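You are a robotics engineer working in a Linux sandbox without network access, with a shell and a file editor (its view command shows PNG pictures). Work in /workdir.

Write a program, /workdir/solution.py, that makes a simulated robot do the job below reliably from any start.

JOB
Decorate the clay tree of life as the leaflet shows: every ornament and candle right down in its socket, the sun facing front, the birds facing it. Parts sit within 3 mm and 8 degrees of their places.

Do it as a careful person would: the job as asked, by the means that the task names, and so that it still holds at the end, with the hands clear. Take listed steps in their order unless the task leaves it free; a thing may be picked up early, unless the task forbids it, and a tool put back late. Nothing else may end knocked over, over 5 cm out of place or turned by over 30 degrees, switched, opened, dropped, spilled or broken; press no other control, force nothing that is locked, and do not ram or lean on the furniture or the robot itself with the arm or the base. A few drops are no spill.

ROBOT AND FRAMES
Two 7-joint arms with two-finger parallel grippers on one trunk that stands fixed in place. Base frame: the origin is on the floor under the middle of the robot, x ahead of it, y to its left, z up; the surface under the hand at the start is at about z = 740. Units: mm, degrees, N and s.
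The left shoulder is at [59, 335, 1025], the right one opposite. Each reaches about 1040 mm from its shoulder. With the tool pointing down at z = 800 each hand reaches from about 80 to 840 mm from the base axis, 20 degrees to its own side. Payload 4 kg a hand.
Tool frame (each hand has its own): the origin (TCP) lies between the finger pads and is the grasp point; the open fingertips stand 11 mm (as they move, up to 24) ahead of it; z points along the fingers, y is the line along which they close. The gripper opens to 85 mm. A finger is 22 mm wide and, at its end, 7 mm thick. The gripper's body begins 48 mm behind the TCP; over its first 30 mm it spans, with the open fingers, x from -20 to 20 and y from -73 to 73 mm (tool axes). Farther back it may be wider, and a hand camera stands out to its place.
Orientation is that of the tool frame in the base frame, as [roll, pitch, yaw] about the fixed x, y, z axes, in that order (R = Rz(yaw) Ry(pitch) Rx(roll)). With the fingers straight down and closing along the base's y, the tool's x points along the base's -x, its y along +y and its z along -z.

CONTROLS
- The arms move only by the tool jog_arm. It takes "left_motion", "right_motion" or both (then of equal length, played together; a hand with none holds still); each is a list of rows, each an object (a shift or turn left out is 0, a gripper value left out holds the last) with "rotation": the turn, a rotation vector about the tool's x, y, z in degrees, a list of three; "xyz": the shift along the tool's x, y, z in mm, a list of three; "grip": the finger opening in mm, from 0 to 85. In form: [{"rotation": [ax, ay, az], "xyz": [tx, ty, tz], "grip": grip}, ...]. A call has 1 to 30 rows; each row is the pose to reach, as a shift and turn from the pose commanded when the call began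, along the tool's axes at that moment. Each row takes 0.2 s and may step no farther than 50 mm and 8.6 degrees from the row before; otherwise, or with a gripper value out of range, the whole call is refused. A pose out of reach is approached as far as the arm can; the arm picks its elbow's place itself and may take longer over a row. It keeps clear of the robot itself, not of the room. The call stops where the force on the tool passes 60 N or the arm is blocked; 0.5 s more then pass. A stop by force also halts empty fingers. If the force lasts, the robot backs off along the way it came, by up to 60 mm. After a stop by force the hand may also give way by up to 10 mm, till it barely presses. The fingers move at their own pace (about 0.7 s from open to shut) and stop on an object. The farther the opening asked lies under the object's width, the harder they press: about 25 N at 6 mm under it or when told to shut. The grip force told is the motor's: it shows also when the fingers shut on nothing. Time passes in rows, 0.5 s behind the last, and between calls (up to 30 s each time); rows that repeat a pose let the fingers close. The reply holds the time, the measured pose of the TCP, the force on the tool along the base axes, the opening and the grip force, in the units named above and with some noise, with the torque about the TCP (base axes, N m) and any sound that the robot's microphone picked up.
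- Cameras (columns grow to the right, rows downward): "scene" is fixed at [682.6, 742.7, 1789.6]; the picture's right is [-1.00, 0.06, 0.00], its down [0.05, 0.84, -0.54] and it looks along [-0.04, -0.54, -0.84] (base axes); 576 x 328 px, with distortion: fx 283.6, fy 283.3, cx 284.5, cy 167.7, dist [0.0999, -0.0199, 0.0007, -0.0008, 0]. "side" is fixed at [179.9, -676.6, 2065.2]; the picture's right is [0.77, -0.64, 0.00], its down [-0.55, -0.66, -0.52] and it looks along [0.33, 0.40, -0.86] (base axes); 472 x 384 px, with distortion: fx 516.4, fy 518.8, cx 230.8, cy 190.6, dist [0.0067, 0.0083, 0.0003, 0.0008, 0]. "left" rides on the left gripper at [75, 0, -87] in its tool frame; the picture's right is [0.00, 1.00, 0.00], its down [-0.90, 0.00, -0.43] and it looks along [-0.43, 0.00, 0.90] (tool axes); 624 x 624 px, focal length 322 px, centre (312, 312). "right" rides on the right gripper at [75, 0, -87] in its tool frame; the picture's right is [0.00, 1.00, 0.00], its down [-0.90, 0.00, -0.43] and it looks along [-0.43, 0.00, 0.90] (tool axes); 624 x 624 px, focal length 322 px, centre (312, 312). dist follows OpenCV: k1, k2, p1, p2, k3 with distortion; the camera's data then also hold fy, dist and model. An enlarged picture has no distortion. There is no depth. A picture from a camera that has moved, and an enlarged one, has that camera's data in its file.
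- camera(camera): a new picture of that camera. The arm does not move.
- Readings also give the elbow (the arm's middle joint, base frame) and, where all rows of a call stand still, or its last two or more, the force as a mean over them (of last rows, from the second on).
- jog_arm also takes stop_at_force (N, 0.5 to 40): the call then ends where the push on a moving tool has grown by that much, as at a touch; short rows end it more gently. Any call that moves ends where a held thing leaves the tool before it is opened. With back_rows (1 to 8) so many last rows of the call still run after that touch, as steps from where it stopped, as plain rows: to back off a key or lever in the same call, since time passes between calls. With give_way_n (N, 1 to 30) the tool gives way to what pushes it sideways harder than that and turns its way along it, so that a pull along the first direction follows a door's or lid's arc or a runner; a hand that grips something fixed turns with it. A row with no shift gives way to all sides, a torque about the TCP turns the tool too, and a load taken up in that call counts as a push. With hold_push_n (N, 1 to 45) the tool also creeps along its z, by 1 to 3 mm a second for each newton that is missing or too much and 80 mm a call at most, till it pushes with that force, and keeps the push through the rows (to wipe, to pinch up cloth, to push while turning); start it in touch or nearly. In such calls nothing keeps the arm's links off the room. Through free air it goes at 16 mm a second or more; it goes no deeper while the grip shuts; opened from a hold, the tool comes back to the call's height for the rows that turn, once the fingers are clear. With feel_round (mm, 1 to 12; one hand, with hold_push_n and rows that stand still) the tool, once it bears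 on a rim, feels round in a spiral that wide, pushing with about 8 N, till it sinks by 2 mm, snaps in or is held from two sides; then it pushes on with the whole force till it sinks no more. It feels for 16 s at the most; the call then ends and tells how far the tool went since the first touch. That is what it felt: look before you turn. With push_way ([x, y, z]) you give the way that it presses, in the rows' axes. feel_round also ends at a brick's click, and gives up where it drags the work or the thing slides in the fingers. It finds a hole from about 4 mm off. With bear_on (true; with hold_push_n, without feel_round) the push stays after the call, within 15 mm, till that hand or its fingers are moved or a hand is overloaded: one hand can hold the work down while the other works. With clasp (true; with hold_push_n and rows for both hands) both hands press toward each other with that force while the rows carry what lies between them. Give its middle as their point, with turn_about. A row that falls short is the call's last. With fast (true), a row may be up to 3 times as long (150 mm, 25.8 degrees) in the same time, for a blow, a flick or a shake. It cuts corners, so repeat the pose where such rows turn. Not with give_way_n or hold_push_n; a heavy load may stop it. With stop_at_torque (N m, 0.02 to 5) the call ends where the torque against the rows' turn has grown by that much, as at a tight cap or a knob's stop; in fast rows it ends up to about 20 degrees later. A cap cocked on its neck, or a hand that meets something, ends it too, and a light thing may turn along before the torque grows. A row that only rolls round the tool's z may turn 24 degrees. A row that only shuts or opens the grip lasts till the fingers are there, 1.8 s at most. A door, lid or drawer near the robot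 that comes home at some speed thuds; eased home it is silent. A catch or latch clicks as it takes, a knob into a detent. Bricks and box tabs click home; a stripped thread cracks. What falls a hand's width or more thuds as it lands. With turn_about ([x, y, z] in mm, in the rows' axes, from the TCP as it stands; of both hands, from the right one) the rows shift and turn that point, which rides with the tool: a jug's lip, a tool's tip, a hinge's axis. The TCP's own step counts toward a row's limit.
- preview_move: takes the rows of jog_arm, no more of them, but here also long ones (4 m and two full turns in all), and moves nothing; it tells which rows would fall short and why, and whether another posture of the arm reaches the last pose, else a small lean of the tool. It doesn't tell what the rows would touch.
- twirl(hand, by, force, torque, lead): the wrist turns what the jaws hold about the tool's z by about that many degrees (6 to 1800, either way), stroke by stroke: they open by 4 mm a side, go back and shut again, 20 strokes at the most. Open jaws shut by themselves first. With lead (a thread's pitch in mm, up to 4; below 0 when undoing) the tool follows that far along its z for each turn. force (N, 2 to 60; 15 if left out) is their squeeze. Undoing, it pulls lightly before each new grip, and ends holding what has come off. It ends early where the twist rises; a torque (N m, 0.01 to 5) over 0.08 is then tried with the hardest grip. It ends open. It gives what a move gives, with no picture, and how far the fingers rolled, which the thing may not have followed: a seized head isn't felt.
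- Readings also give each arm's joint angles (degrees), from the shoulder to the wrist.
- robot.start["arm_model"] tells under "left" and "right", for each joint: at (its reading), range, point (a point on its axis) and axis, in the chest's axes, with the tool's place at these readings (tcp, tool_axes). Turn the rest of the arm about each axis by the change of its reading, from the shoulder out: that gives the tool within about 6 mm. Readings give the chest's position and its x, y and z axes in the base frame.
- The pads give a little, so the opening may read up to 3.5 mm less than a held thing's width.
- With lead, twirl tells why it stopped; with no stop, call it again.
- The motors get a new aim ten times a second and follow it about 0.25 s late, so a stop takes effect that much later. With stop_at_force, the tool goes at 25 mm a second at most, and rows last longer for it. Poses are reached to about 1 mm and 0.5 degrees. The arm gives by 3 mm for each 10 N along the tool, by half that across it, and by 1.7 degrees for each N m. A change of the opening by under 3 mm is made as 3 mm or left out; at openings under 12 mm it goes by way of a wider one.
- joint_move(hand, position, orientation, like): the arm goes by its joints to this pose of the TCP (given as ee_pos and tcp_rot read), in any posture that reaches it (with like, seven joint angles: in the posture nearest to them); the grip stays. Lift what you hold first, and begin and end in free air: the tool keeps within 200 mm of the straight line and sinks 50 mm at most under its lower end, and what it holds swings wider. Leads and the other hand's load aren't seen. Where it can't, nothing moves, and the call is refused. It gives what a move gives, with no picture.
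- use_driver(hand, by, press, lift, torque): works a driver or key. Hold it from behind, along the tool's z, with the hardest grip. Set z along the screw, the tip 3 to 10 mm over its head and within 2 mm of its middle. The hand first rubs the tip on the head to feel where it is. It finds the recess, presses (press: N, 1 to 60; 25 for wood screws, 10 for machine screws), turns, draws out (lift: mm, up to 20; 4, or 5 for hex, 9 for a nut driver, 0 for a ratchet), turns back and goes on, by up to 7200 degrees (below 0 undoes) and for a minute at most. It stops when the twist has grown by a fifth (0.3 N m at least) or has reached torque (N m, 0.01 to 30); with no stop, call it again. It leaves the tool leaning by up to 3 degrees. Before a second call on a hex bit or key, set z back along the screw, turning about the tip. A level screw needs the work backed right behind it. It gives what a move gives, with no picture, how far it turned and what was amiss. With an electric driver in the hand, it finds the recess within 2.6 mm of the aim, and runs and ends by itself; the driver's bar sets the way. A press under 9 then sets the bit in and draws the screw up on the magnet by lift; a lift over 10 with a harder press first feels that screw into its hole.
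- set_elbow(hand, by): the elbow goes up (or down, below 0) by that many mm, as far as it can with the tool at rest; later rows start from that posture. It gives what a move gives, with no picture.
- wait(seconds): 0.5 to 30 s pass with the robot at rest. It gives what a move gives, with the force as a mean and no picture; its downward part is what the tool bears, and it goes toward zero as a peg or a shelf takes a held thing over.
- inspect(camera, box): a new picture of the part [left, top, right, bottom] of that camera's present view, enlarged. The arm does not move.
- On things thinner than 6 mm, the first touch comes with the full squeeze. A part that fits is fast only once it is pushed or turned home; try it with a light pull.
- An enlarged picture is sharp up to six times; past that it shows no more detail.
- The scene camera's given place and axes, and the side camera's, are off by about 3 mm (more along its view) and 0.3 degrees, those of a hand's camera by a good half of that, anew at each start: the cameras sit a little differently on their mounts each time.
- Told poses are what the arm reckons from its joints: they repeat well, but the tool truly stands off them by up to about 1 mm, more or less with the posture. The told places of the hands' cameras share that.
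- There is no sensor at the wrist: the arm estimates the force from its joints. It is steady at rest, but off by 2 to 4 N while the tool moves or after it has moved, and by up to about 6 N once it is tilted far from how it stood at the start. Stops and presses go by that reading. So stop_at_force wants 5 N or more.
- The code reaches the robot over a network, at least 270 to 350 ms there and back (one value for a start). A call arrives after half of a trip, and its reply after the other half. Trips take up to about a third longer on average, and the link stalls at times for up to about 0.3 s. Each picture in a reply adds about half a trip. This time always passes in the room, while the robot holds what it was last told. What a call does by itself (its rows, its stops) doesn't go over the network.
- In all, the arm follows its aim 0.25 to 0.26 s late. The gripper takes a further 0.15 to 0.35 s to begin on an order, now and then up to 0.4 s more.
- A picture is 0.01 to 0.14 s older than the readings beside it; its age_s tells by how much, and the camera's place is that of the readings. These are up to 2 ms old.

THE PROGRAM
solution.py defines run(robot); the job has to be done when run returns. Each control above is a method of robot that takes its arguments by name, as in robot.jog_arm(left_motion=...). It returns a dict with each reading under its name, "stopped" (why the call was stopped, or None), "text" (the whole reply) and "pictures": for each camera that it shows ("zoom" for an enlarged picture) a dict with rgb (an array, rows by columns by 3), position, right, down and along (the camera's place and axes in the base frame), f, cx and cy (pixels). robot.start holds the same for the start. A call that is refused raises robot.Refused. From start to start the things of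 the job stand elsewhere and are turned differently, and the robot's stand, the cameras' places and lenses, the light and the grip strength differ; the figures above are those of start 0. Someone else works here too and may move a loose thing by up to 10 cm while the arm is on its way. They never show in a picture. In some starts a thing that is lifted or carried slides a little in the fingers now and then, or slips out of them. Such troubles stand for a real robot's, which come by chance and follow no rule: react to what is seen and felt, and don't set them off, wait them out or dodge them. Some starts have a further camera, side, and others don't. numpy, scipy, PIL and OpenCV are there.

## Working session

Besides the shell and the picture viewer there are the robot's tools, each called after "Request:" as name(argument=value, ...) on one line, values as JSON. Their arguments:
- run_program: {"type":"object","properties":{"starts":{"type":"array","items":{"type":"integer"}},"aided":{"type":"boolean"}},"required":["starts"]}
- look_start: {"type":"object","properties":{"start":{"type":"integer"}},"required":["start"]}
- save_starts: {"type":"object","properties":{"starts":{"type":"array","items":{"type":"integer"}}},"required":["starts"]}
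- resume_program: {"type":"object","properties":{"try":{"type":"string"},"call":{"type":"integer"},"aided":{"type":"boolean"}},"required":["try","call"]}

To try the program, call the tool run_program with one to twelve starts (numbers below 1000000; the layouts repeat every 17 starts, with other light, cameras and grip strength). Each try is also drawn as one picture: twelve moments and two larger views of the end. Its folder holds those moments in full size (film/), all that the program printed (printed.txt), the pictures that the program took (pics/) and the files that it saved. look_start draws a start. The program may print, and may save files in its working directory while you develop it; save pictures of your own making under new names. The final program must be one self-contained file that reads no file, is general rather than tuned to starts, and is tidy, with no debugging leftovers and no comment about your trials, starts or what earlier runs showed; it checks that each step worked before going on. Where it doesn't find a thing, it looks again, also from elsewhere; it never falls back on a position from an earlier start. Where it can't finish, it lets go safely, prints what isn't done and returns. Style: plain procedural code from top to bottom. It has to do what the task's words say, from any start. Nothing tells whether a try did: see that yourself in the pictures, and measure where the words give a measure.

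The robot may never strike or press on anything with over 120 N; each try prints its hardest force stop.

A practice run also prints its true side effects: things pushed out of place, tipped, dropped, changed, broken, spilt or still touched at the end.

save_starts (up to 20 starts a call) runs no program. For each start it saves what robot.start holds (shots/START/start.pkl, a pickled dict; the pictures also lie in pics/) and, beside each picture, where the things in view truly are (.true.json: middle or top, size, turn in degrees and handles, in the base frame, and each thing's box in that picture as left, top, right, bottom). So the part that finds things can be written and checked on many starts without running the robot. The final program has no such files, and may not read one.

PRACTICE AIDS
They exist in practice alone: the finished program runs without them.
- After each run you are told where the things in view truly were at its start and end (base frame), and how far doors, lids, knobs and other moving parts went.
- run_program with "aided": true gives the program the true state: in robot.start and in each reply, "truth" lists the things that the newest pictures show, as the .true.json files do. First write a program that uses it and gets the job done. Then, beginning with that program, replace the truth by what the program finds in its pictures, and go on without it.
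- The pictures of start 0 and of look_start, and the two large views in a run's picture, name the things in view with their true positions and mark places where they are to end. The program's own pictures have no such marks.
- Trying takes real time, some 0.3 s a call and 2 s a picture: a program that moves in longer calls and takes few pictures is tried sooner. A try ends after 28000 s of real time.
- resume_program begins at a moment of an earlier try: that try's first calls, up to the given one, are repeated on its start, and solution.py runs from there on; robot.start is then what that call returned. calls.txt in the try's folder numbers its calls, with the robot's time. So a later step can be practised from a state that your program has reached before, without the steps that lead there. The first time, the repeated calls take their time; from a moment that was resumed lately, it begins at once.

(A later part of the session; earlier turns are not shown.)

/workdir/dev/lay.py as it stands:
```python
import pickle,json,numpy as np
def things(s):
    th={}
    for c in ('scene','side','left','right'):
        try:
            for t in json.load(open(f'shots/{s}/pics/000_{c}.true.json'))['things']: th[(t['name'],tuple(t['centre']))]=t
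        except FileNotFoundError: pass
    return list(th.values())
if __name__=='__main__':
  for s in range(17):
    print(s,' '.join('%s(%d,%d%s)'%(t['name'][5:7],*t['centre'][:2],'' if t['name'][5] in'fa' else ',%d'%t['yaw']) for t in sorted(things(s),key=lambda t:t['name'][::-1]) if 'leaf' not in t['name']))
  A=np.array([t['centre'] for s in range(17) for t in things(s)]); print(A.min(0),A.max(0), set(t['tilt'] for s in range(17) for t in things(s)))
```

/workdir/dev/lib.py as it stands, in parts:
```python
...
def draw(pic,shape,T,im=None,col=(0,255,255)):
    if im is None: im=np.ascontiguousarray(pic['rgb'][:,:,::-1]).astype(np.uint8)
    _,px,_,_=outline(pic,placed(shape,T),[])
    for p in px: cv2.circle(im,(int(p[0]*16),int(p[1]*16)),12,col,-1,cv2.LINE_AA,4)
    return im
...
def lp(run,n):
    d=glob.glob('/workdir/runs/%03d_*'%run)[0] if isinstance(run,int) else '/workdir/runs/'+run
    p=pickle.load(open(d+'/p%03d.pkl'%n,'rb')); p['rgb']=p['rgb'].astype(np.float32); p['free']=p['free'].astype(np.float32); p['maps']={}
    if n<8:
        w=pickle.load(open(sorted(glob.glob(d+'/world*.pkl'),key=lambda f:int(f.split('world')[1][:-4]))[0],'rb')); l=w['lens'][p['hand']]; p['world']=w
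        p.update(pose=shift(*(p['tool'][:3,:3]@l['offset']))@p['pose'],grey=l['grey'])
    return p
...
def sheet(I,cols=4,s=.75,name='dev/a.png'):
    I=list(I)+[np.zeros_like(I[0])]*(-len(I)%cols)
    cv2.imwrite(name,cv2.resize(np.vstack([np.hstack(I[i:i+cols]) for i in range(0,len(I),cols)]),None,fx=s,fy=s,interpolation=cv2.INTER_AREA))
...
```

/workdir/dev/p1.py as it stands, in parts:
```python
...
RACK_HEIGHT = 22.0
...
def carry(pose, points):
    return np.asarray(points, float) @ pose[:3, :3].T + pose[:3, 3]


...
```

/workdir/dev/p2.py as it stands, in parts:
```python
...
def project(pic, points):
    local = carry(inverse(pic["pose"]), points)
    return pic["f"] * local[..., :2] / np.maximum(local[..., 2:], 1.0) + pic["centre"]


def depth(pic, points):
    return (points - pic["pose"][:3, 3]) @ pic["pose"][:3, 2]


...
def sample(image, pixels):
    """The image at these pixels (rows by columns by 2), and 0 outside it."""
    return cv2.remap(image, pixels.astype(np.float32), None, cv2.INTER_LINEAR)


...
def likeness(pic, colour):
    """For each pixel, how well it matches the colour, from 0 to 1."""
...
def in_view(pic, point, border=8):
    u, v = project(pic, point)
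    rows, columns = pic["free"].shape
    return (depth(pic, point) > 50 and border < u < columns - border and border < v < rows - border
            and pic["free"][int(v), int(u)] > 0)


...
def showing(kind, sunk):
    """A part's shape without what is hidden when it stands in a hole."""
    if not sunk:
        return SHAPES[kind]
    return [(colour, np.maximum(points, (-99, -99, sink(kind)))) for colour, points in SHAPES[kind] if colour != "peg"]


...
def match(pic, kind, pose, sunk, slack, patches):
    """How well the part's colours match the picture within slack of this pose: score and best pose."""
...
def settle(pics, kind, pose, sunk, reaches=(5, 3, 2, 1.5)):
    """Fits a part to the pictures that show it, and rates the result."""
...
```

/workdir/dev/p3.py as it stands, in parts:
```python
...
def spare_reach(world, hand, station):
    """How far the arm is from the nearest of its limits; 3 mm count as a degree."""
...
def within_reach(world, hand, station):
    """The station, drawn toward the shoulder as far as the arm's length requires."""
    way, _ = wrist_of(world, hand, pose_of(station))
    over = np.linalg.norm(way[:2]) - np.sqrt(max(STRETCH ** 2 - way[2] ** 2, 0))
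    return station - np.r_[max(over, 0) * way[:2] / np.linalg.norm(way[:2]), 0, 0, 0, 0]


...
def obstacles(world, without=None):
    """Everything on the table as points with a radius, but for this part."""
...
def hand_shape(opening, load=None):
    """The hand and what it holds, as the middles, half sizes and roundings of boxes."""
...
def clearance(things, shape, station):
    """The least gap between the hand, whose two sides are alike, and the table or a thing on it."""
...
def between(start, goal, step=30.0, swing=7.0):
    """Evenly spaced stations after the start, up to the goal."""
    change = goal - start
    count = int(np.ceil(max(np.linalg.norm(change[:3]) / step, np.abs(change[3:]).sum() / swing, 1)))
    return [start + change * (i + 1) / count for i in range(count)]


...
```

View /workdir/dev/a.png

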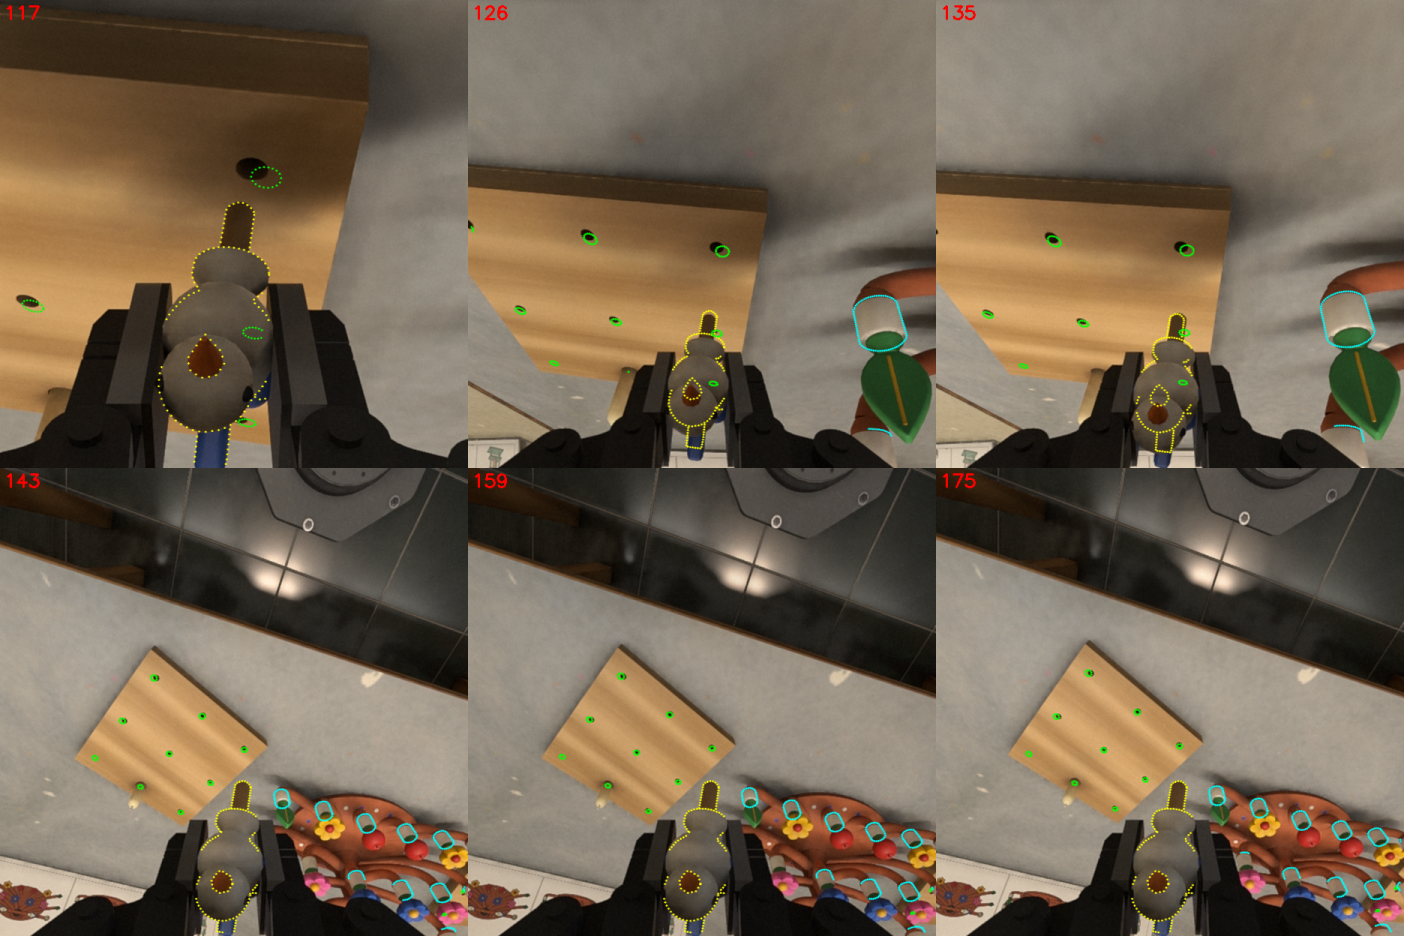

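```bash
cd /workdir; python3 - <<'E'
import pickle,glob,numpy as np
last=None
for n in range(76,248):
    p=pickle.load(open(f'/workdir/runs/013_start5/p{n:03d}.pkl','rb'))
    if p['hand']!='right': continue
    T=p['tool']; out=[]
    for t in p['truth']:
        if 'bird' not in t['name']: continue
        m=np.array(t['centre']); l=(m-T[:3,3])@T[:3,:3]
        if np.linalg.norm(l)<80:
            if last is None or np.abs(l-last).max()>1.3: print(n,np.round(l,1),'tilt',t['tilt'],'tool lean',round(np.degrees(np.arccos(-T[2,2]))),t['size']); last=l
E
for s in 0 3 7; do echo == $s; grep -E '> take|> survey|!!|False|None|Trace|Error|stop|sound|short|cpu' runs/013_start$s/log.txt | grep -v "survey -> None" | sed -E 's/ +/ /g; s/pick\[.*\] to/to/' | cut -c1-130 | awk '/> take/{t=$0; if ($0 ~ /rack|table/) print; next} {if(t!=""){print t; t=""} print}'; done
```

```text
77 [ 4.3  0.6 20.8] tilt 2 tool lean 22 [56.0, 21.0, 53.0]
83 [ 2.5  0.3 21.4] tilt 13 tool lean 10 [56.0, 21.0, 53.0]
85 [ 4.4 -0.1 20.9] tilt 14 tool lean 10 [56.0, 21.0, 53.0]
87 [ 2.8  0.2 21.6] tilt 1 tool lean 22 [56.0, 21.0, 53.0]
106 [ 5.2  0.8 17.1] tilt 4 tool lean 24 [56.0, 21.0, 53.0]
124 [ 7.1  0.6 14.4] tilt 15 tool lean 10 [56.0, 21.0, 53.0]
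125 [ 8.   0.9 10. ] tilt 16 tool lean 10 [56.0, 21.0, 53.0]
133 [10.5  1.5  3.2] tilt 20 tool lean 10 [56.0, 21.0, 53.0]
191 [13.   1.5  1. ] tilt 21 tool lean 10 [56.0, 21.0, 53.0]
205 [13.7  0.6 -0.5] tilt 21 tool lean 10 [56.0, 21.0, 53.0]
206 [17.4  0.8 -3.4] tilt 20 tool lean 10 [56.0, 21.0, 53.0]
== 0
> survey 
 > take way(right leaf w24 c14.3 to socket10)
 #267 t562 jog 14 [520.8 206.7 891.7] F [-2.0 0.0 -0.2] w 24.0 gf 21.1 stopped in row 14 (right hand): the force on the tool chang
 lower_into_hole right leaf -> False
 > take way(right bird w20 c26.9 to rackT(709.3 -133.2 746.0 y131.5 l0.0))
 > take way(right bird w20 c26.9 to rackT(709.3 -133.2 746.0 y131.5 l0.0))
 look_at_holder pic71 T(755.5 -224.1 740.0 y71.5 l0.0) rackT(709.3 -133.2 746.0 y131.5 l0.0) (0.60, 0.60, 0.20, 0.05 ..6) -> None
 set_in_hole -> None
fill -> False
> survey 
fill -> False
> survey 
 look_at_holder pic89 T(754.9 -224.5 740.0 y71.4 l0.0) rackT(775.9 -155.5 746.0 y161.4 l0.0) (0.60, 0.60, 0.20, 0.05 ..6) -> None
 set_in_hole -> None
fill -> False
> survey 
 > take way(left bird w20 c16.4 to socket14)
 !! preview left hand would fall short: row 23 (row 23: joint 6 at its end (1 is at the shoulder); short by 6.0 mm and 37.0 degree
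 !! preview left hand would fall short: row 23 (row 23: joint 6 at its end (1 is at the shoulder); short by 8.0 mm and 37.0 degree
 !! preview left hand would fall short: row 23 (row 23: joint 6 at its end (1 is at the shoulder); short by 10.0 mm and 37.0 degre
 !! preview left hand would fall short: row 23 (row 23: joint 6 at its end (1 is at the shoulder); short by 6.0 mm and 36.0 degree
 !! preview left hand would fall short: row 23 (row 23: joint 6 at its end (1 is at the shoulder); short by 9.0 mm and 44.0 degree
 !! preview left hand would fall short: row 23 (row 23: joint 6 at its end (1 is at the shoulder); short by 11.0 mm and 44.0 degre
 travel left [723.0 96.6 1005.5 316.6 32.0 -0.0] -> False
 set_in_hole -> None
fill -> False
> survey 
 > take way(right candle w14 c1.1 to socket16)
 #522 t1046 jog 9 [778.4 38.5 940.0] F [-1.6 0.1 1.3] w 14.0 gf 16.6 stopped in row 9 (right hand): the force on the tool changed 
> survey 
cpu 59
== 3
> survey 
 > take way(right apple w28 c39.9 to tableT(556.9 -549.3 744.1 y120.0 l73.0))
 > take way(right leaf w7 c41.0 to rackT(663.6 232.5 746.0 y58.8 l0.0))
 > take way(left leaf w24 c24.1 to socket10)
 check_seat (pic59) T(680.5 -92.9 740.3 y-164.8 l0.1) 10 -> (leaf T(837.7 -39.7 824.8 y-153.7 l1.1) sunk1 sc0.90, False)
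fill -> False
> survey 
 > take way(left bird w20 c12.3 to socket13)
 look_at_part left bird T(668.1 370.8 746.1 y-91.7 l0.1) sunk1 sc0.75 -> None
 take -> False
fill -> False
> survey 
 > take way(right candle w14 c0.1 to socket16)
> survey 
cpu 73
== 7
> survey 
 > take way(right yellow flower w36 c4.5 to socket2)
 take -> False
fill -> False
> survey 
 > take way(right apple w28 c38.3 to tableT(636.9 -570.7 744.1 y-120.0 l73.0))
 > take way(right yellow flower w36 c53.5 to tableT(780.0 -72.6 742.2 y90.0 l65.0))
 > take way(right yellow flower w36 c53.5 to tableT(780.0 -72.6 742.2 y90.0 l65.0))
fill -> False
> survey 
fill -> False
> survey 
 > take way(right candle w14 c0.1 to socket16)
> survey 
cpu 86
```

```bash
cd /workdir; f(){ grep -v "fit \|travel.*True" | cut -c1-${1:-170}; }; echo == 7; awk '/> take  way\(right yellow flower w36 c4.5/{f=1} f&&n++<32' runs/013_start7/log.txt | f;  awk '/> take  way\(right yellow flower w36 c53.5/{f=1} f&&n++<75' runs/013_start7/log.txt | f | grep -v "^    [a-z].* sc0"; echo == 3; awk '/> take  way\(left leaf w24/{f=1} f&&n++<55' runs/013_start3/log.txt | f | grep -v "^    [a-z].* sc0"; grep -n -A2 "look_at_part.*None" runs/013_start3/log.txt | f
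```

```text
== 7
 > take  way(right yellow flower w36 c4.5 pick[753.9 -84.9 790.9 -289.7 13.0 0.0] to socket2)
  look_at_part  right yellow flower T(754.9 -82.1 740.0 y30.3 l0.0) sunk0 sc0.72 -> yellow flower T(756.2 -81.8 740.2 y29.3 l0.3) sunk0 sc0.85
    #60 t128 jog 13 [755.1 -85.4 790.3] F [-0.9 1.1 0.8] w 50.5 gf 0.1 
    #61 t129 jog 1 [755.0 -85.5 790.3] F [-0.9 1.1 0.9] w 27.3 gf 0.1 
    #62 t131 jog 1 [755.0 -85.5 790.3] F [-0.9 1.1 0.9] w 49.9 gf 0.1 
 take -> False
fill -> False
> survey 
   #67 t146 jog 1 [409.9 469.2 1069.8] F [0.4 -0.8 0.5] w 84.7 gf 0.1 
   #80 t162 jog 1 [410.7 -470.1 1069.6] F [0.3 1.1 0.5] w 85.3 gf 0.1 
survey -> None
  tree T(611.2 -46.4 740.0 y-94.1 l0.1) racks (T(616.0 249.5 740.0 y90.3 l0.0), T(667.2 -374.7 740.0 y83.0 l0.0)) leaflet T(828.0 -406.0 740.0 y9.0 l0.0) filled {4} [('le
    pink flower T(570.7 394.9 739.9 y42.6 l0.2) sunk0 sc0.93
    pink flower T(437.7 -55.5 740.0 y13.2 l0.1) sunk0 sc0.93
    blue flower T(534.1 -522.3 739.9 y11.4 l0.1) sunk0 sc0.92
    blue flower T(503.8 382.8 740.0 y-4.5 l0.1) sunk0 sc0.90
    apple T(706.8 384.9 740.0 y5.8 l0.3) sunk0 sc0.88
    yellow flower T(727.0 -557.0 739.8 y45.4 l0.2) sunk0 sc0.88
    leaf T(609.1 -299.2 746.2 y82.9 l0.3) sunk1 sc0.86
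    sun T(687.6 249.9 746.0 y90.2 l0.3) sunk1 sc0.85
    apple T(755.4 -438.8 741.8 y2.4 l69.6) sunk0 sc0.83
 > take  way(right yellow flower w36 c53.5 pick[842.5 -61.8 769.2 -165.6 -35.1 -0.8] to tableT(780.0 -72.6 742.2 y90.0 l65.0))
  look_at_part  right yellow flower T(816.5 -68.4 742.3 y16.4 l64.9) sunk0 sc0.81 -> yellow flower T(816.4 -65.2 742.4 y38.9 l65.0) sunk0 sc0.88
    #173 t370 jog 13 [842.7 -59.6 768.3] F [0.0 0.5 1.3] w 50.5 gf 0.1 
    #174 t371 jog 1 [842.6 -59.7 768.3] F [-0.2 0.5 1.4] w 36.0 gf 26.5 
 take -> True
fill -> False
> survey 
   #179 t385 jog 1 [411.4 470.4 1071.8] F [0.0 1.1 0.1] w 85.3 gf 0.0 
survey -> None
  tree T(611.0 -46.4 740.0 y-94.0 l0.1) racks (T(615.8 249.4 740.0 y90.3 l0.0), T(666.7 -374.7 740.0 y83.0 l0.0)) leaflet T(830.0 -419.0 740.0 y9.0 l0.0) filled {0, 1, 2,
> fill  3
fill -> False
> survey 
   #204 t429 jog 1 [411.2 470.3 1071.2] F [0.3 0.7 1.1] w 85.3 gf 0.0 
survey -> None
  tree T(611.1 -46.3 740.0 y-94.1 l0.1) racks (T(616.0 249.4 740.0 y0.3 l0.0), T(666.9 -374.6 740.0 y83.0 l0.0)) leaflet T(832.0 -419.0 740.0 y8.0 l0.0) filled {0, 1, 2, 
> fill  3
 > lay_down  [505.2 -362.9 768.2 -30.3 -34.9 -0.3]
    #232 t480 jog 9 [505.6 -363.0 769.7] F [-0.6 1.0 1.5] w 36.0 gf 25.5 
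    #233 t482 jog 1 [505.5 -363.0 769.7] F [-0.5 0.9 1.7] w 50.8 gf 0.1 
 lay_down -> True
 > take  way(left yellow flower w36 c3.3 pick[490.6 -354.6 767.9 150.0 -43.0 0.0] to socket3)
  look_at_part  left yellow flower T(528.3 -376.3 742.2 y150.0 l65.0) sunk0 sc1.00 -> yellow flower T(531.4 -376.2 742.1 y144.2 l64.8) sunk0 sc0.92
    #242 t502 jog 13 [492.5 -357.0 768.6] F [1.4 0.8 0.0] w 49.9 gf 0.0 
    #243 t504 jog 1 [492.5 -356.7 768.3] F [1.4 0.9 0.1] w 36.5 gf 26.5 
 take -> True
 > set_in_hole  socket3 [534.9 -137.6 839.6 26.0 21.9 -0.1]
  look_in_hand pic52 yellow flower held T(13.1 0.3 49.5 y179.4 l158.4) -> True
== 3
 > take  way(left leaf w24 c24.1 pick[653.3 238.8 793.5 328.8 58.0 0.0] to socket10)
  look_at_part  left leaf T(663.6 232.5 746.0 y58.8 l0.0) sunk1 sc1.00 -> leaf T(664.7 234.4 746.5 y54.2 l0.0) sunk1 sc0.82
    #291 t656 jog 12 [654.9 241.6 793.9] F [-1.6 0.9 2.5] w 38.0 gf 0.0 
    #292 t658 jog 1 [654.8 241.9 794.7] F [-1.3 0.3 3.3] w 24.7 gf 24.3 
 take -> True
 > set_in_hole  socket10 [835.7 -27.9 872.9 285.2 58.0 -0.0]
  look_in_hand pic57 leaf held T(34.2 0.2 36.8 y90.3 l122.7) -> True
  look_at_holder  pic57 T(681.4 -92.7 740.6 y-164.9 l0.0) socket10 (2, 2, 1, 0.15 ..6) -> T(680.5 -93.0 740.5 y-164.8 l0.1)
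  look_in_hand pic58 leaf held T(34.3 0.2 36.4 y90.2 l123.3) -> True
  look_at_holder  pic58 T(680.5 -93.0 740.5 y-164.8 l0.1) socket10 (0.60, 0.60, 0.20, 0.05 ..6) -> T(680.5 -92.9 740.3 y-164.8 l0.1)
     #300 t674 jog 14 [835.5 -28.6 883.7] F [0.0 -0.3 4.2] w 24.3 gf 24.7 
     #301 t677 jog 7 [835.2 -28.4 873.8] F [0.1 -0.1 4.5] w 24.3 gf 24.2 
  lower_into_hole  left leaf -> True
    #302 t678 jog 1 [835.2 -28.5 873.9] F [-0.3 -0.1 2.9] w 39.1 gf 0.0 
 set_in_hole -> T(680.5 -92.9 740.3 y-164.8 l0.1)
 check_seat (pic59) T(680.5 -92.9 740.3 y-164.8 l0.1) 10 -> (leaf T(837.7 -39.7 824.8 y-153.7 l1.1) sunk1 sc0.90, False)
fill -> False
> survey 
   #309 t696 jog 1 [410.3 469.4 1069.5] F [-1.2 0.2 0.2] w 85.1 gf 0.0 
   #322 t713 jog 1 [409.4 -470.6 1069.8] F [1.4 1.5 0.9] w 85.1 gf 0.2 
survey -> None
  tree T(681.1 -92.8 740.7 y-164.9 l0.0) racks (T(665.1 302.7 740.0 y88.8 l0.0), T(661.9 -350.4 740.0 y90.3 l0.0)) leaflet T(906.0 -365.0 740.0 y-7.5 l0.0) filled {0, 1, 
> fill  15
 > take  way(left candle w14 c3.1 pick[731.0 375.7 803.6 316.4 45.1 0.2] to socket15)
  look_at_part  left candle T(738.7 368.7 743.3 y-3.4 l0.2) sunk1 sc0.73 -> candle T(736.9 368.7 743.4 y-12.0 l0.2) sunk1 sc0.76
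    #341 t756 jog 12 [731.0 376.7 804.7] F [-1.7 -0.8 2.2] w 28.1 gf 0.2 
    #342 t758 jog 1 [731.0 376.8 804.7] F [-2.3 -1.0 1.1] w 14.1 gf 19.0 
 take -> True
 > set_in_hole  socket15 [816.9 -93.7 933.6 314.7 45.0 0.1]
  look_in_hand pic69 candle held T(33.9 0.1 53.2 y131.7 l138.4) -> True
405:  look_at_part  left bird T(668.1 370.8 746.1 y-91.7 l0.1) sunk1 sc0.75 -> None
406- take -> False
407-fill -> False
```

```bash
cd /workdir; f(){ grep -v "fit " | cut -c1-${1:-170}; }; awk '/> take  way\(right bird w20 c26.9/{f=1} f&&n++<140' runs/013_start0/log.txt | f | grep -v "^    [a-z].* sc0\|travel.*0.0 10.0 0.0\|travel.* 10.0 0.0. -> True\|  tree T"; grep -n "preview" runs/013_start0/log.txt | head -1 | cut -c1-400
```

```text
 > take  way(right bird w20 c26.9 pick[753.5 -227.3 793.4 -289.4 22.1 -0.0] to rackT(709.3 -133.2 746.0 y131.5 l0.0))
  travel  right [744.7 -252.1 858.3 -289.4 22.1 -0.0] 34.50 -> True
  look_at_part  right bird T(755.3 -222.2 746.0 y-109.4 l0.1) sunk1 sc0.77 -> bird T(755.9 -223.7 746.1 y-108.4 l0.8) sunk1 sc0.78
    #341 t726 jog 12 [754.8 -229.3 793.5] F [-1.7 0.4 0.3] w 35.2 gf 0.0 
    #342 t728 jog 1 [754.7 -229.5 793.5] F [-1.7 0.5 0.5] w 20.4 gf 19.2 
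 take -> True
 > set_in_hole  rackT(709.3 -133.2 746.0 y131.5 l0.0) [705.9 -129.3 793.5 -48.3 21.8 -0.5]
  travel  right [705.9 -129.3 854.5 -48.3 21.8 -0.5] -> True
  look_in_hand pic70 bird held T(12.3 1.8 45.8 y-0.1 l157.6) -> True
  look_at_holder  pic70 T(753.6 -221.8 740.0 y71.5 l0.0) rackT(709.3 -133.2 746.0 y131.5 l0.0) (2, 2, 0.20, 0.15 ..6) -> T(755.5 -224.1 740.0 y71.5 l0.0)
  look_in_hand pic71 bird held T(12.3 1.9 45.8 y-0.2 l157.5) -> True
  look_at_holder  pic71 T(755.5 -224.1 740.0 y71.5 l0.0) rackT(709.3 -133.2 746.0 y131.5 l0.0) (0.60, 0.60, 0.20, 0.05 ..6) -> None
 set_in_hole -> None
fill -> False
> survey 
   #353 t752 jog 1 [409.6 469.8 1069.1] F [-0.9 0.0 0.9] w 85.2 gf 0.0 
survey -> None
> fill  14
fill -> False
> survey 
   #378 t788 jog 1 [410.7 469.5 1069.8] F [-1.4 0.7 -0.2] w 85.2 gf 0.0 
survey -> None
> fill  14
 > set_in_hole  rackT(775.9 -155.5 746.0 y161.4 l0.0) [770.5 -152.9 793.1 -17.5 22.2 -3.4]
  travel  right [770.5 -152.9 854.1 -17.5 22.2 -3.4] -> True
  look_in_hand pic88 bird held T(12.3 3.7 45.6 y0.1 l156.6) -> True
  look_at_holder  pic88 T(753.5 -221.8 740.0 y71.4 l0.0) rackT(775.9 -155.5 746.0 y161.4 l0.0) (2, 2, 0.20, 0.15 ..6) -> T(754.9 -224.5 740.0 y71.4 l0.0)
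  look_in_hand pic89 bird held T(12.4 3.8 45.6 y0.1 l156.5) -> True
  look_at_holder  pic89 T(754.9 -224.5 740.0 y71.4 l0.0) rackT(775.9 -155.5 746.0 y161.4 l0.0) (0.60, 0.60, 0.20, 0.05 ..6) -> None
 set_in_hole -> None
fill -> False
> survey 
   #411 t840 jog 1 [411.9 470.4 1069.8] F [-1.7 -0.5 -0.4] w 85.2 gf 0.0 
survey -> None
> fill  14
 > set_in_hole  rackT(778.1 -156.3 746.0 y161.5 l0.0) [772.7 -153.0 793.0 -15.8 22.5 -6.9]
  travel  right [772.7 -153.0 854.0 -15.8 22.5 -6.9] -> True
  look_in_hand pic98 bird held T(12.3 4.6 45.1 y0.1 l157.3) -> True
  look_at_holder  pic98 T(755.8 -222.7 740.0 y71.5 l0.0) rackT(778.1 -156.3 746.0 y161.5 l0.0) (2, 2, 0.20, 0.15 ..6) -> T(754.9 -224.8 740.0 y71.5 l0.0)
  look_in_hand pic99 bird held T(16.1 4.7 40.6 y-0.5 l152.7) -> True
  look_at_holder  pic99 T(754.9 -224.8 740.0 y71.5 l0.0) rackT(778.1 -156.3 746.0 y161.5 l0.0) (0.60, 0.60, 0.20, 0.05 ..6) -> T(754.9 -224.9 740.0 y71.5 l0.0)
     #442 t890 jog 14 [774.1 -156.2 800.3] F [0.7 -1.2 1.6] w 20.0 gf 19.4 
     #443 t892 jog 6 [774.2 -156.4 791.2] F [0.1 -0.2 1.2] w 20.0 gf 19.0 
  lower_into_hole  right bird -> True
    #444 t894 jog 1 [774.2 -156.3 791.3] F [0.1 -0.1 1.6] w 34.8 gf 0.1 
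 set_in_hole -> T(754.9 -224.9 740.0 y71.5 l0.0)
 > take  way(left bird w20 c16.4 pick[768.1 -153.0 796.9 -18.5 32.0 -0.0] to socket14)
  travel  left [732.9 -141.2 856.3 -18.5 32.0 -0.0] 34.50 -> True
  look_at_part  left bird T(778.1 -156.3 746.0 y161.5 l0.0) sunk1 sc1.00 -> bird T(776.5 -157.5 746.1 y162.4 l0.5) sunk1 sc0.86
    #453 t914 jog 12 [765.8 -153.4 796.5] F [0.0 -0.5 1.4] w 34.4 gf 0.1 
    #454 t916 jog 1 [765.6 -153.6 796.9] F [0.2 -0.5 1.8] w 20.4 gf 18.8 
 take -> True
 > set_in_hole  socket14 [723.0 96.6 944.5 316.6 32.0 -0.0]
   !! preview left hand would fall short: row 23 (row 23: joint 6 at its end (1 is at the shoulder); short by 6.0 mm and 37.0 degrees; another posture of the arm reaches 
   !! preview left hand would fall short: row 23 (row 23: joint 6 at its end (1 is at the shoulder); short by 8.0 mm and 37.0 degrees; another posture of the arm reaches 
   !! preview left hand would fall short: row 23 (row 23: joint 6 at its end (1 is at the shoulder); short by 10.0 mm and 37.0 degrees; another posture of the arm reaches
   !! preview left hand would fall short: row 23 (row 23: joint 6 at its end (1 is at the shoulder); short by 6.0 mm and 36.0 degrees; another posture of the arm reaches 
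   !! preview left hand would fall short: row 23 (row 23: joint 6 at its end (1 is at the shoulder); short by 9.0 mm and 44.0 degrees; another posture of the arm reaches 
   !! preview left hand would fall short: row 23 (row 23: joint 6 at its end (1 is at the shoulder); short by 11.0 mm and 44.0 degrees; another posture of the arm reaches
  travel  left [723.0 96.6 1005.5 316.6 32.0 -0.0] -> False
 set_in_hole -> None
fill -> False
> survey 
   #477 t949 jog 1 [409.2 -470.0 1069.3] F [-1.4 -0.4 0.4] w 85.2 gf 0.0 
 check_seat (pic101, pic102, pic103, pic104 ..8) T(650.6 102.9 739.9 y-43.4 l0.0) 12 -> (sun T(681.7 135.7 908.7 y-44.6 l0.1) sunk1 sc0.57, True)
survey -> None
> fill  14
 > set_in_hole  socket14 [722.8 96.5 944.8 316.7 32.0 -0.0]
520:   !! preview left hand would fall short: row 23 (row 23: joint 6 at its end (1 is at the shoulder); short by 6.0 mm and 37.0 degrees; another posture of the arm reaches the last pose)
```

```bash
cd /workdir; sed -n '400,406p' runs/013_start3/log.txt | cut -c1-150; cat > dev/t6.py <<'E'
from lib import *
p=lp('013_start3',int(sys.argv[1])); w=p['world']
part=min((q for q in w['parts'] if q['kind']=='bird'),key=lambda q:np.linalg.norm(q['pose'][:2,3]-(668,371)))
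sc,pose=match(p,'bird',part['pose'],True,10,{}); print(sc,pose[:3,3],part['pose'][:3,3])
seen=settle([p],'bird',pose,True,(4,3,2,1.2,.8)); print(seen['score'],seen['support'],seen['pose'][:3,3])
a=draw(p,showing('bird',True),part['pose']); b=draw(p,showing('bird',True),seen['pose'])
c=cv2.cvtColor(np.uint8(likeness(p,'white')*255),cv2.COLOR_GRAY2BGR)
sheet([a,b,c],3,.75)
E
python3 dev/t6.py 72
```

```text
 check_seat (pic71) T(681.1 -93.1 740.6 y-164.9 l0.0) 15 -> (candle T(823.7 -100.4 871.0 y-169.4 l1.7) sunk1 sc0.91, True)
fill -> True
> fill  13
 > take  way(left bird w20 c12.3 pick[667.8 360.7 790.3 88.3 44.9 -0.0] to socket13)
  travel  left [666.4 311.3 839.8 88.3 44.9 -0.0] 34.50 -> True
  look_at_part  left bird T(668.1 370.8 746.1 y-91.7 l0.1) sunk1 sc0.75 -> None
 take -> False
0.38956982 [668.11 370.8  746.06] [668.11 370.8  746.06]
0.5469576626821281 0.6993464052287581 [668.11 371.59 746.13]
```

View /workdir/dev/a.png

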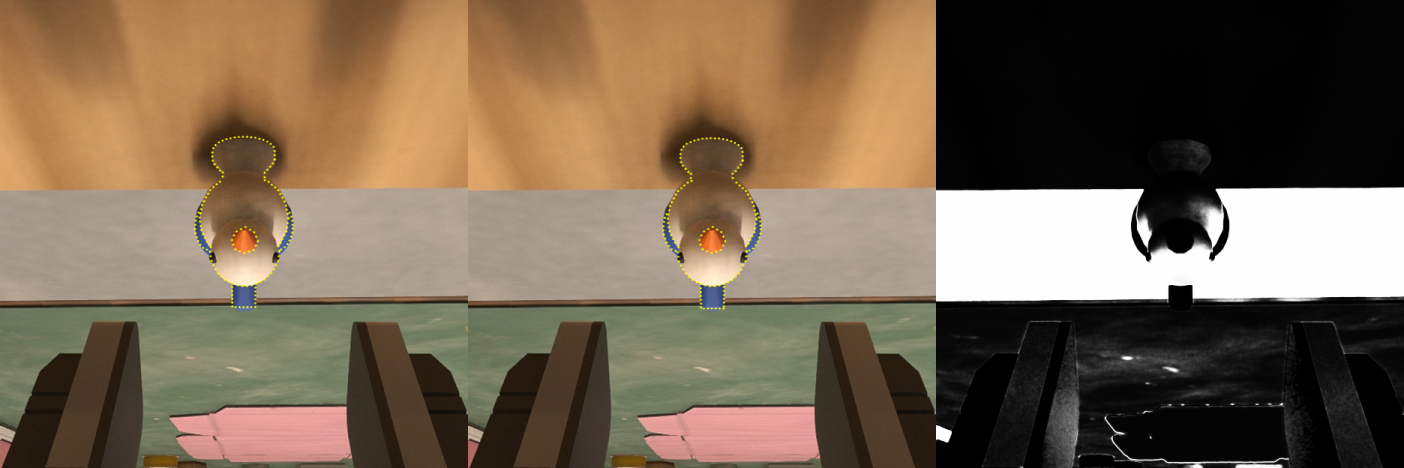

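```bash
cd /workdir; cat > dev/t7.py <<'E'
from lib import *
p=lp('013_start5',49); w=p['world']; 
p0=lp('013_start5',40); print(p0['world']['load'],p0['hand'])
hand='right'; start=np.array([764.5,-5.7,812.8,-280.6,45,0]); goal=np.array([621.6,82.3,956.3,-289.7,45.1,-.1])
shape=hand_shape(36.4,w['load']); things=obstacles(w)
print(clearance(things,shape,start),spare_reach(w,hand,start),clearance(things,shape,goal),spare_reach(w,hand,goal))
for h in (956,1016,1100):
  for steep in (0,1):
    first,last=(np.r_[e[:2],h,e[3],e[4]*(1-steep),0] for e in (start,goal))
    c=[start,first,(first+last)/2,last,goal]; path=[s for a,b in zip(c,c[1:]) for s in between(a,b,15,3.5)]
    path=[within_reach(w,hand,s) for s in path]
    print(h,steep,[(round(clearance(things,shape,s)),round(spare_reach(w,hand,s))) for s in path[:22]])
E
python3 dev/t7.py; cat > dev/t8.py <<'E'
from lib import *
I=[]
for run in ('013_start0','013_start3','013_start5','013_start7'):
  pics=[lp(run,n) for n in range(8)]; w=pics[0]['world']
  for r in w['racks']:
    x,y=np.meshgrid(np.arange(-100,100,.8),np.arange(-100,100,.8)); P=carry(r,np.dstack([x,y,x*0+RACK_HEIGHT]))
    ps=sorted((p for p in pics if in_view(p,r[:3,3])),key=lambda p:depth(p,r[:3,3])+np.linalg.norm(p['pose'][:2,3]-r[:2,3]))[:2]
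    I+=[sample(p['rgb'],project(p,P))[:,:,::-1].astype(np.uint8) for p in ps]
sheet(I,4,1)
E
python3 dev/t8.py
```

```text
None right
11.484266266924713 53.3825496016002 30.0 57.93182270874923
956 0 [(10, 53), (10, 52), (12, 52), (15, 50), (19, 49), (26, 47), (30, 45), (30, 43), (30, 40), (30, 37), (30, 50), (30, 62), (30, 75), (27, 87), (18, 91), (4, 89), (-2, 87), (-3, 84), (9, 78), (23, 72), (29, 65), (30, 58)]
956 1 [(9, 48), (7, 41), (8, 33), (12, 24), (15, 14), (20, 3), (21, 0), (18, 0), (8, 0), (9, 0), (16, 0), (24, 0), (30, 0), (30, 0), (30, 0), (30, 0), (29, 0), (29, 0), (30, 0), (30, 0), (28, 0), (27, 0)]
1016 0 [(10, 53), (10, 52), (12, 52), (16, 50), (20, 49), (27, 47), (30, 45), (30, 42), (30, 40), (30, 37), (30, 33), (30, 30), (30, 26), (30, 21), (30, 34), (30, 46), (30, 58), (30, 70), (30, 82), (30, 89), (30, 87), (30, 84)]
1016 1 [(9, 48), (8, 41), (12, 33), (16, 24), (22, 14), (30, 3), (30, 0), (27, 0), (30, 0), (30, 0), (30, 0), (30, 0), (30, 0), (30, 0), (30, 0), (30, 0), (30, 0), (30, 0), (30, 0), (30, 0), (30, 0), (30, 0)]
1100 0 [(10, 53), (10, 52), (12, 52), (15, 50), (19, 49), (26, 47), (30, 45), (30, 43), (30, 40), (30, 37), (30, 34), (30, 30), (30, 26), (30, 22), (30, 18), (30, 13), (30, 8), (30, 3), (30, 0), (30, 0), (30, 4), (30, 16)]
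1100 1 [(10, 50), (9, 45), (12, 39), (16, 33), (21, 26), (30, 18), (30, 9), (30, 0), (30, 0), (30, 0), (30, 0), (30, 0), (30, 0), (30, 0), (30, 0), (30, 0), (30, 0), (30, 0), (30, 0), (30, 0), (30, 0), (30, 0)]
```

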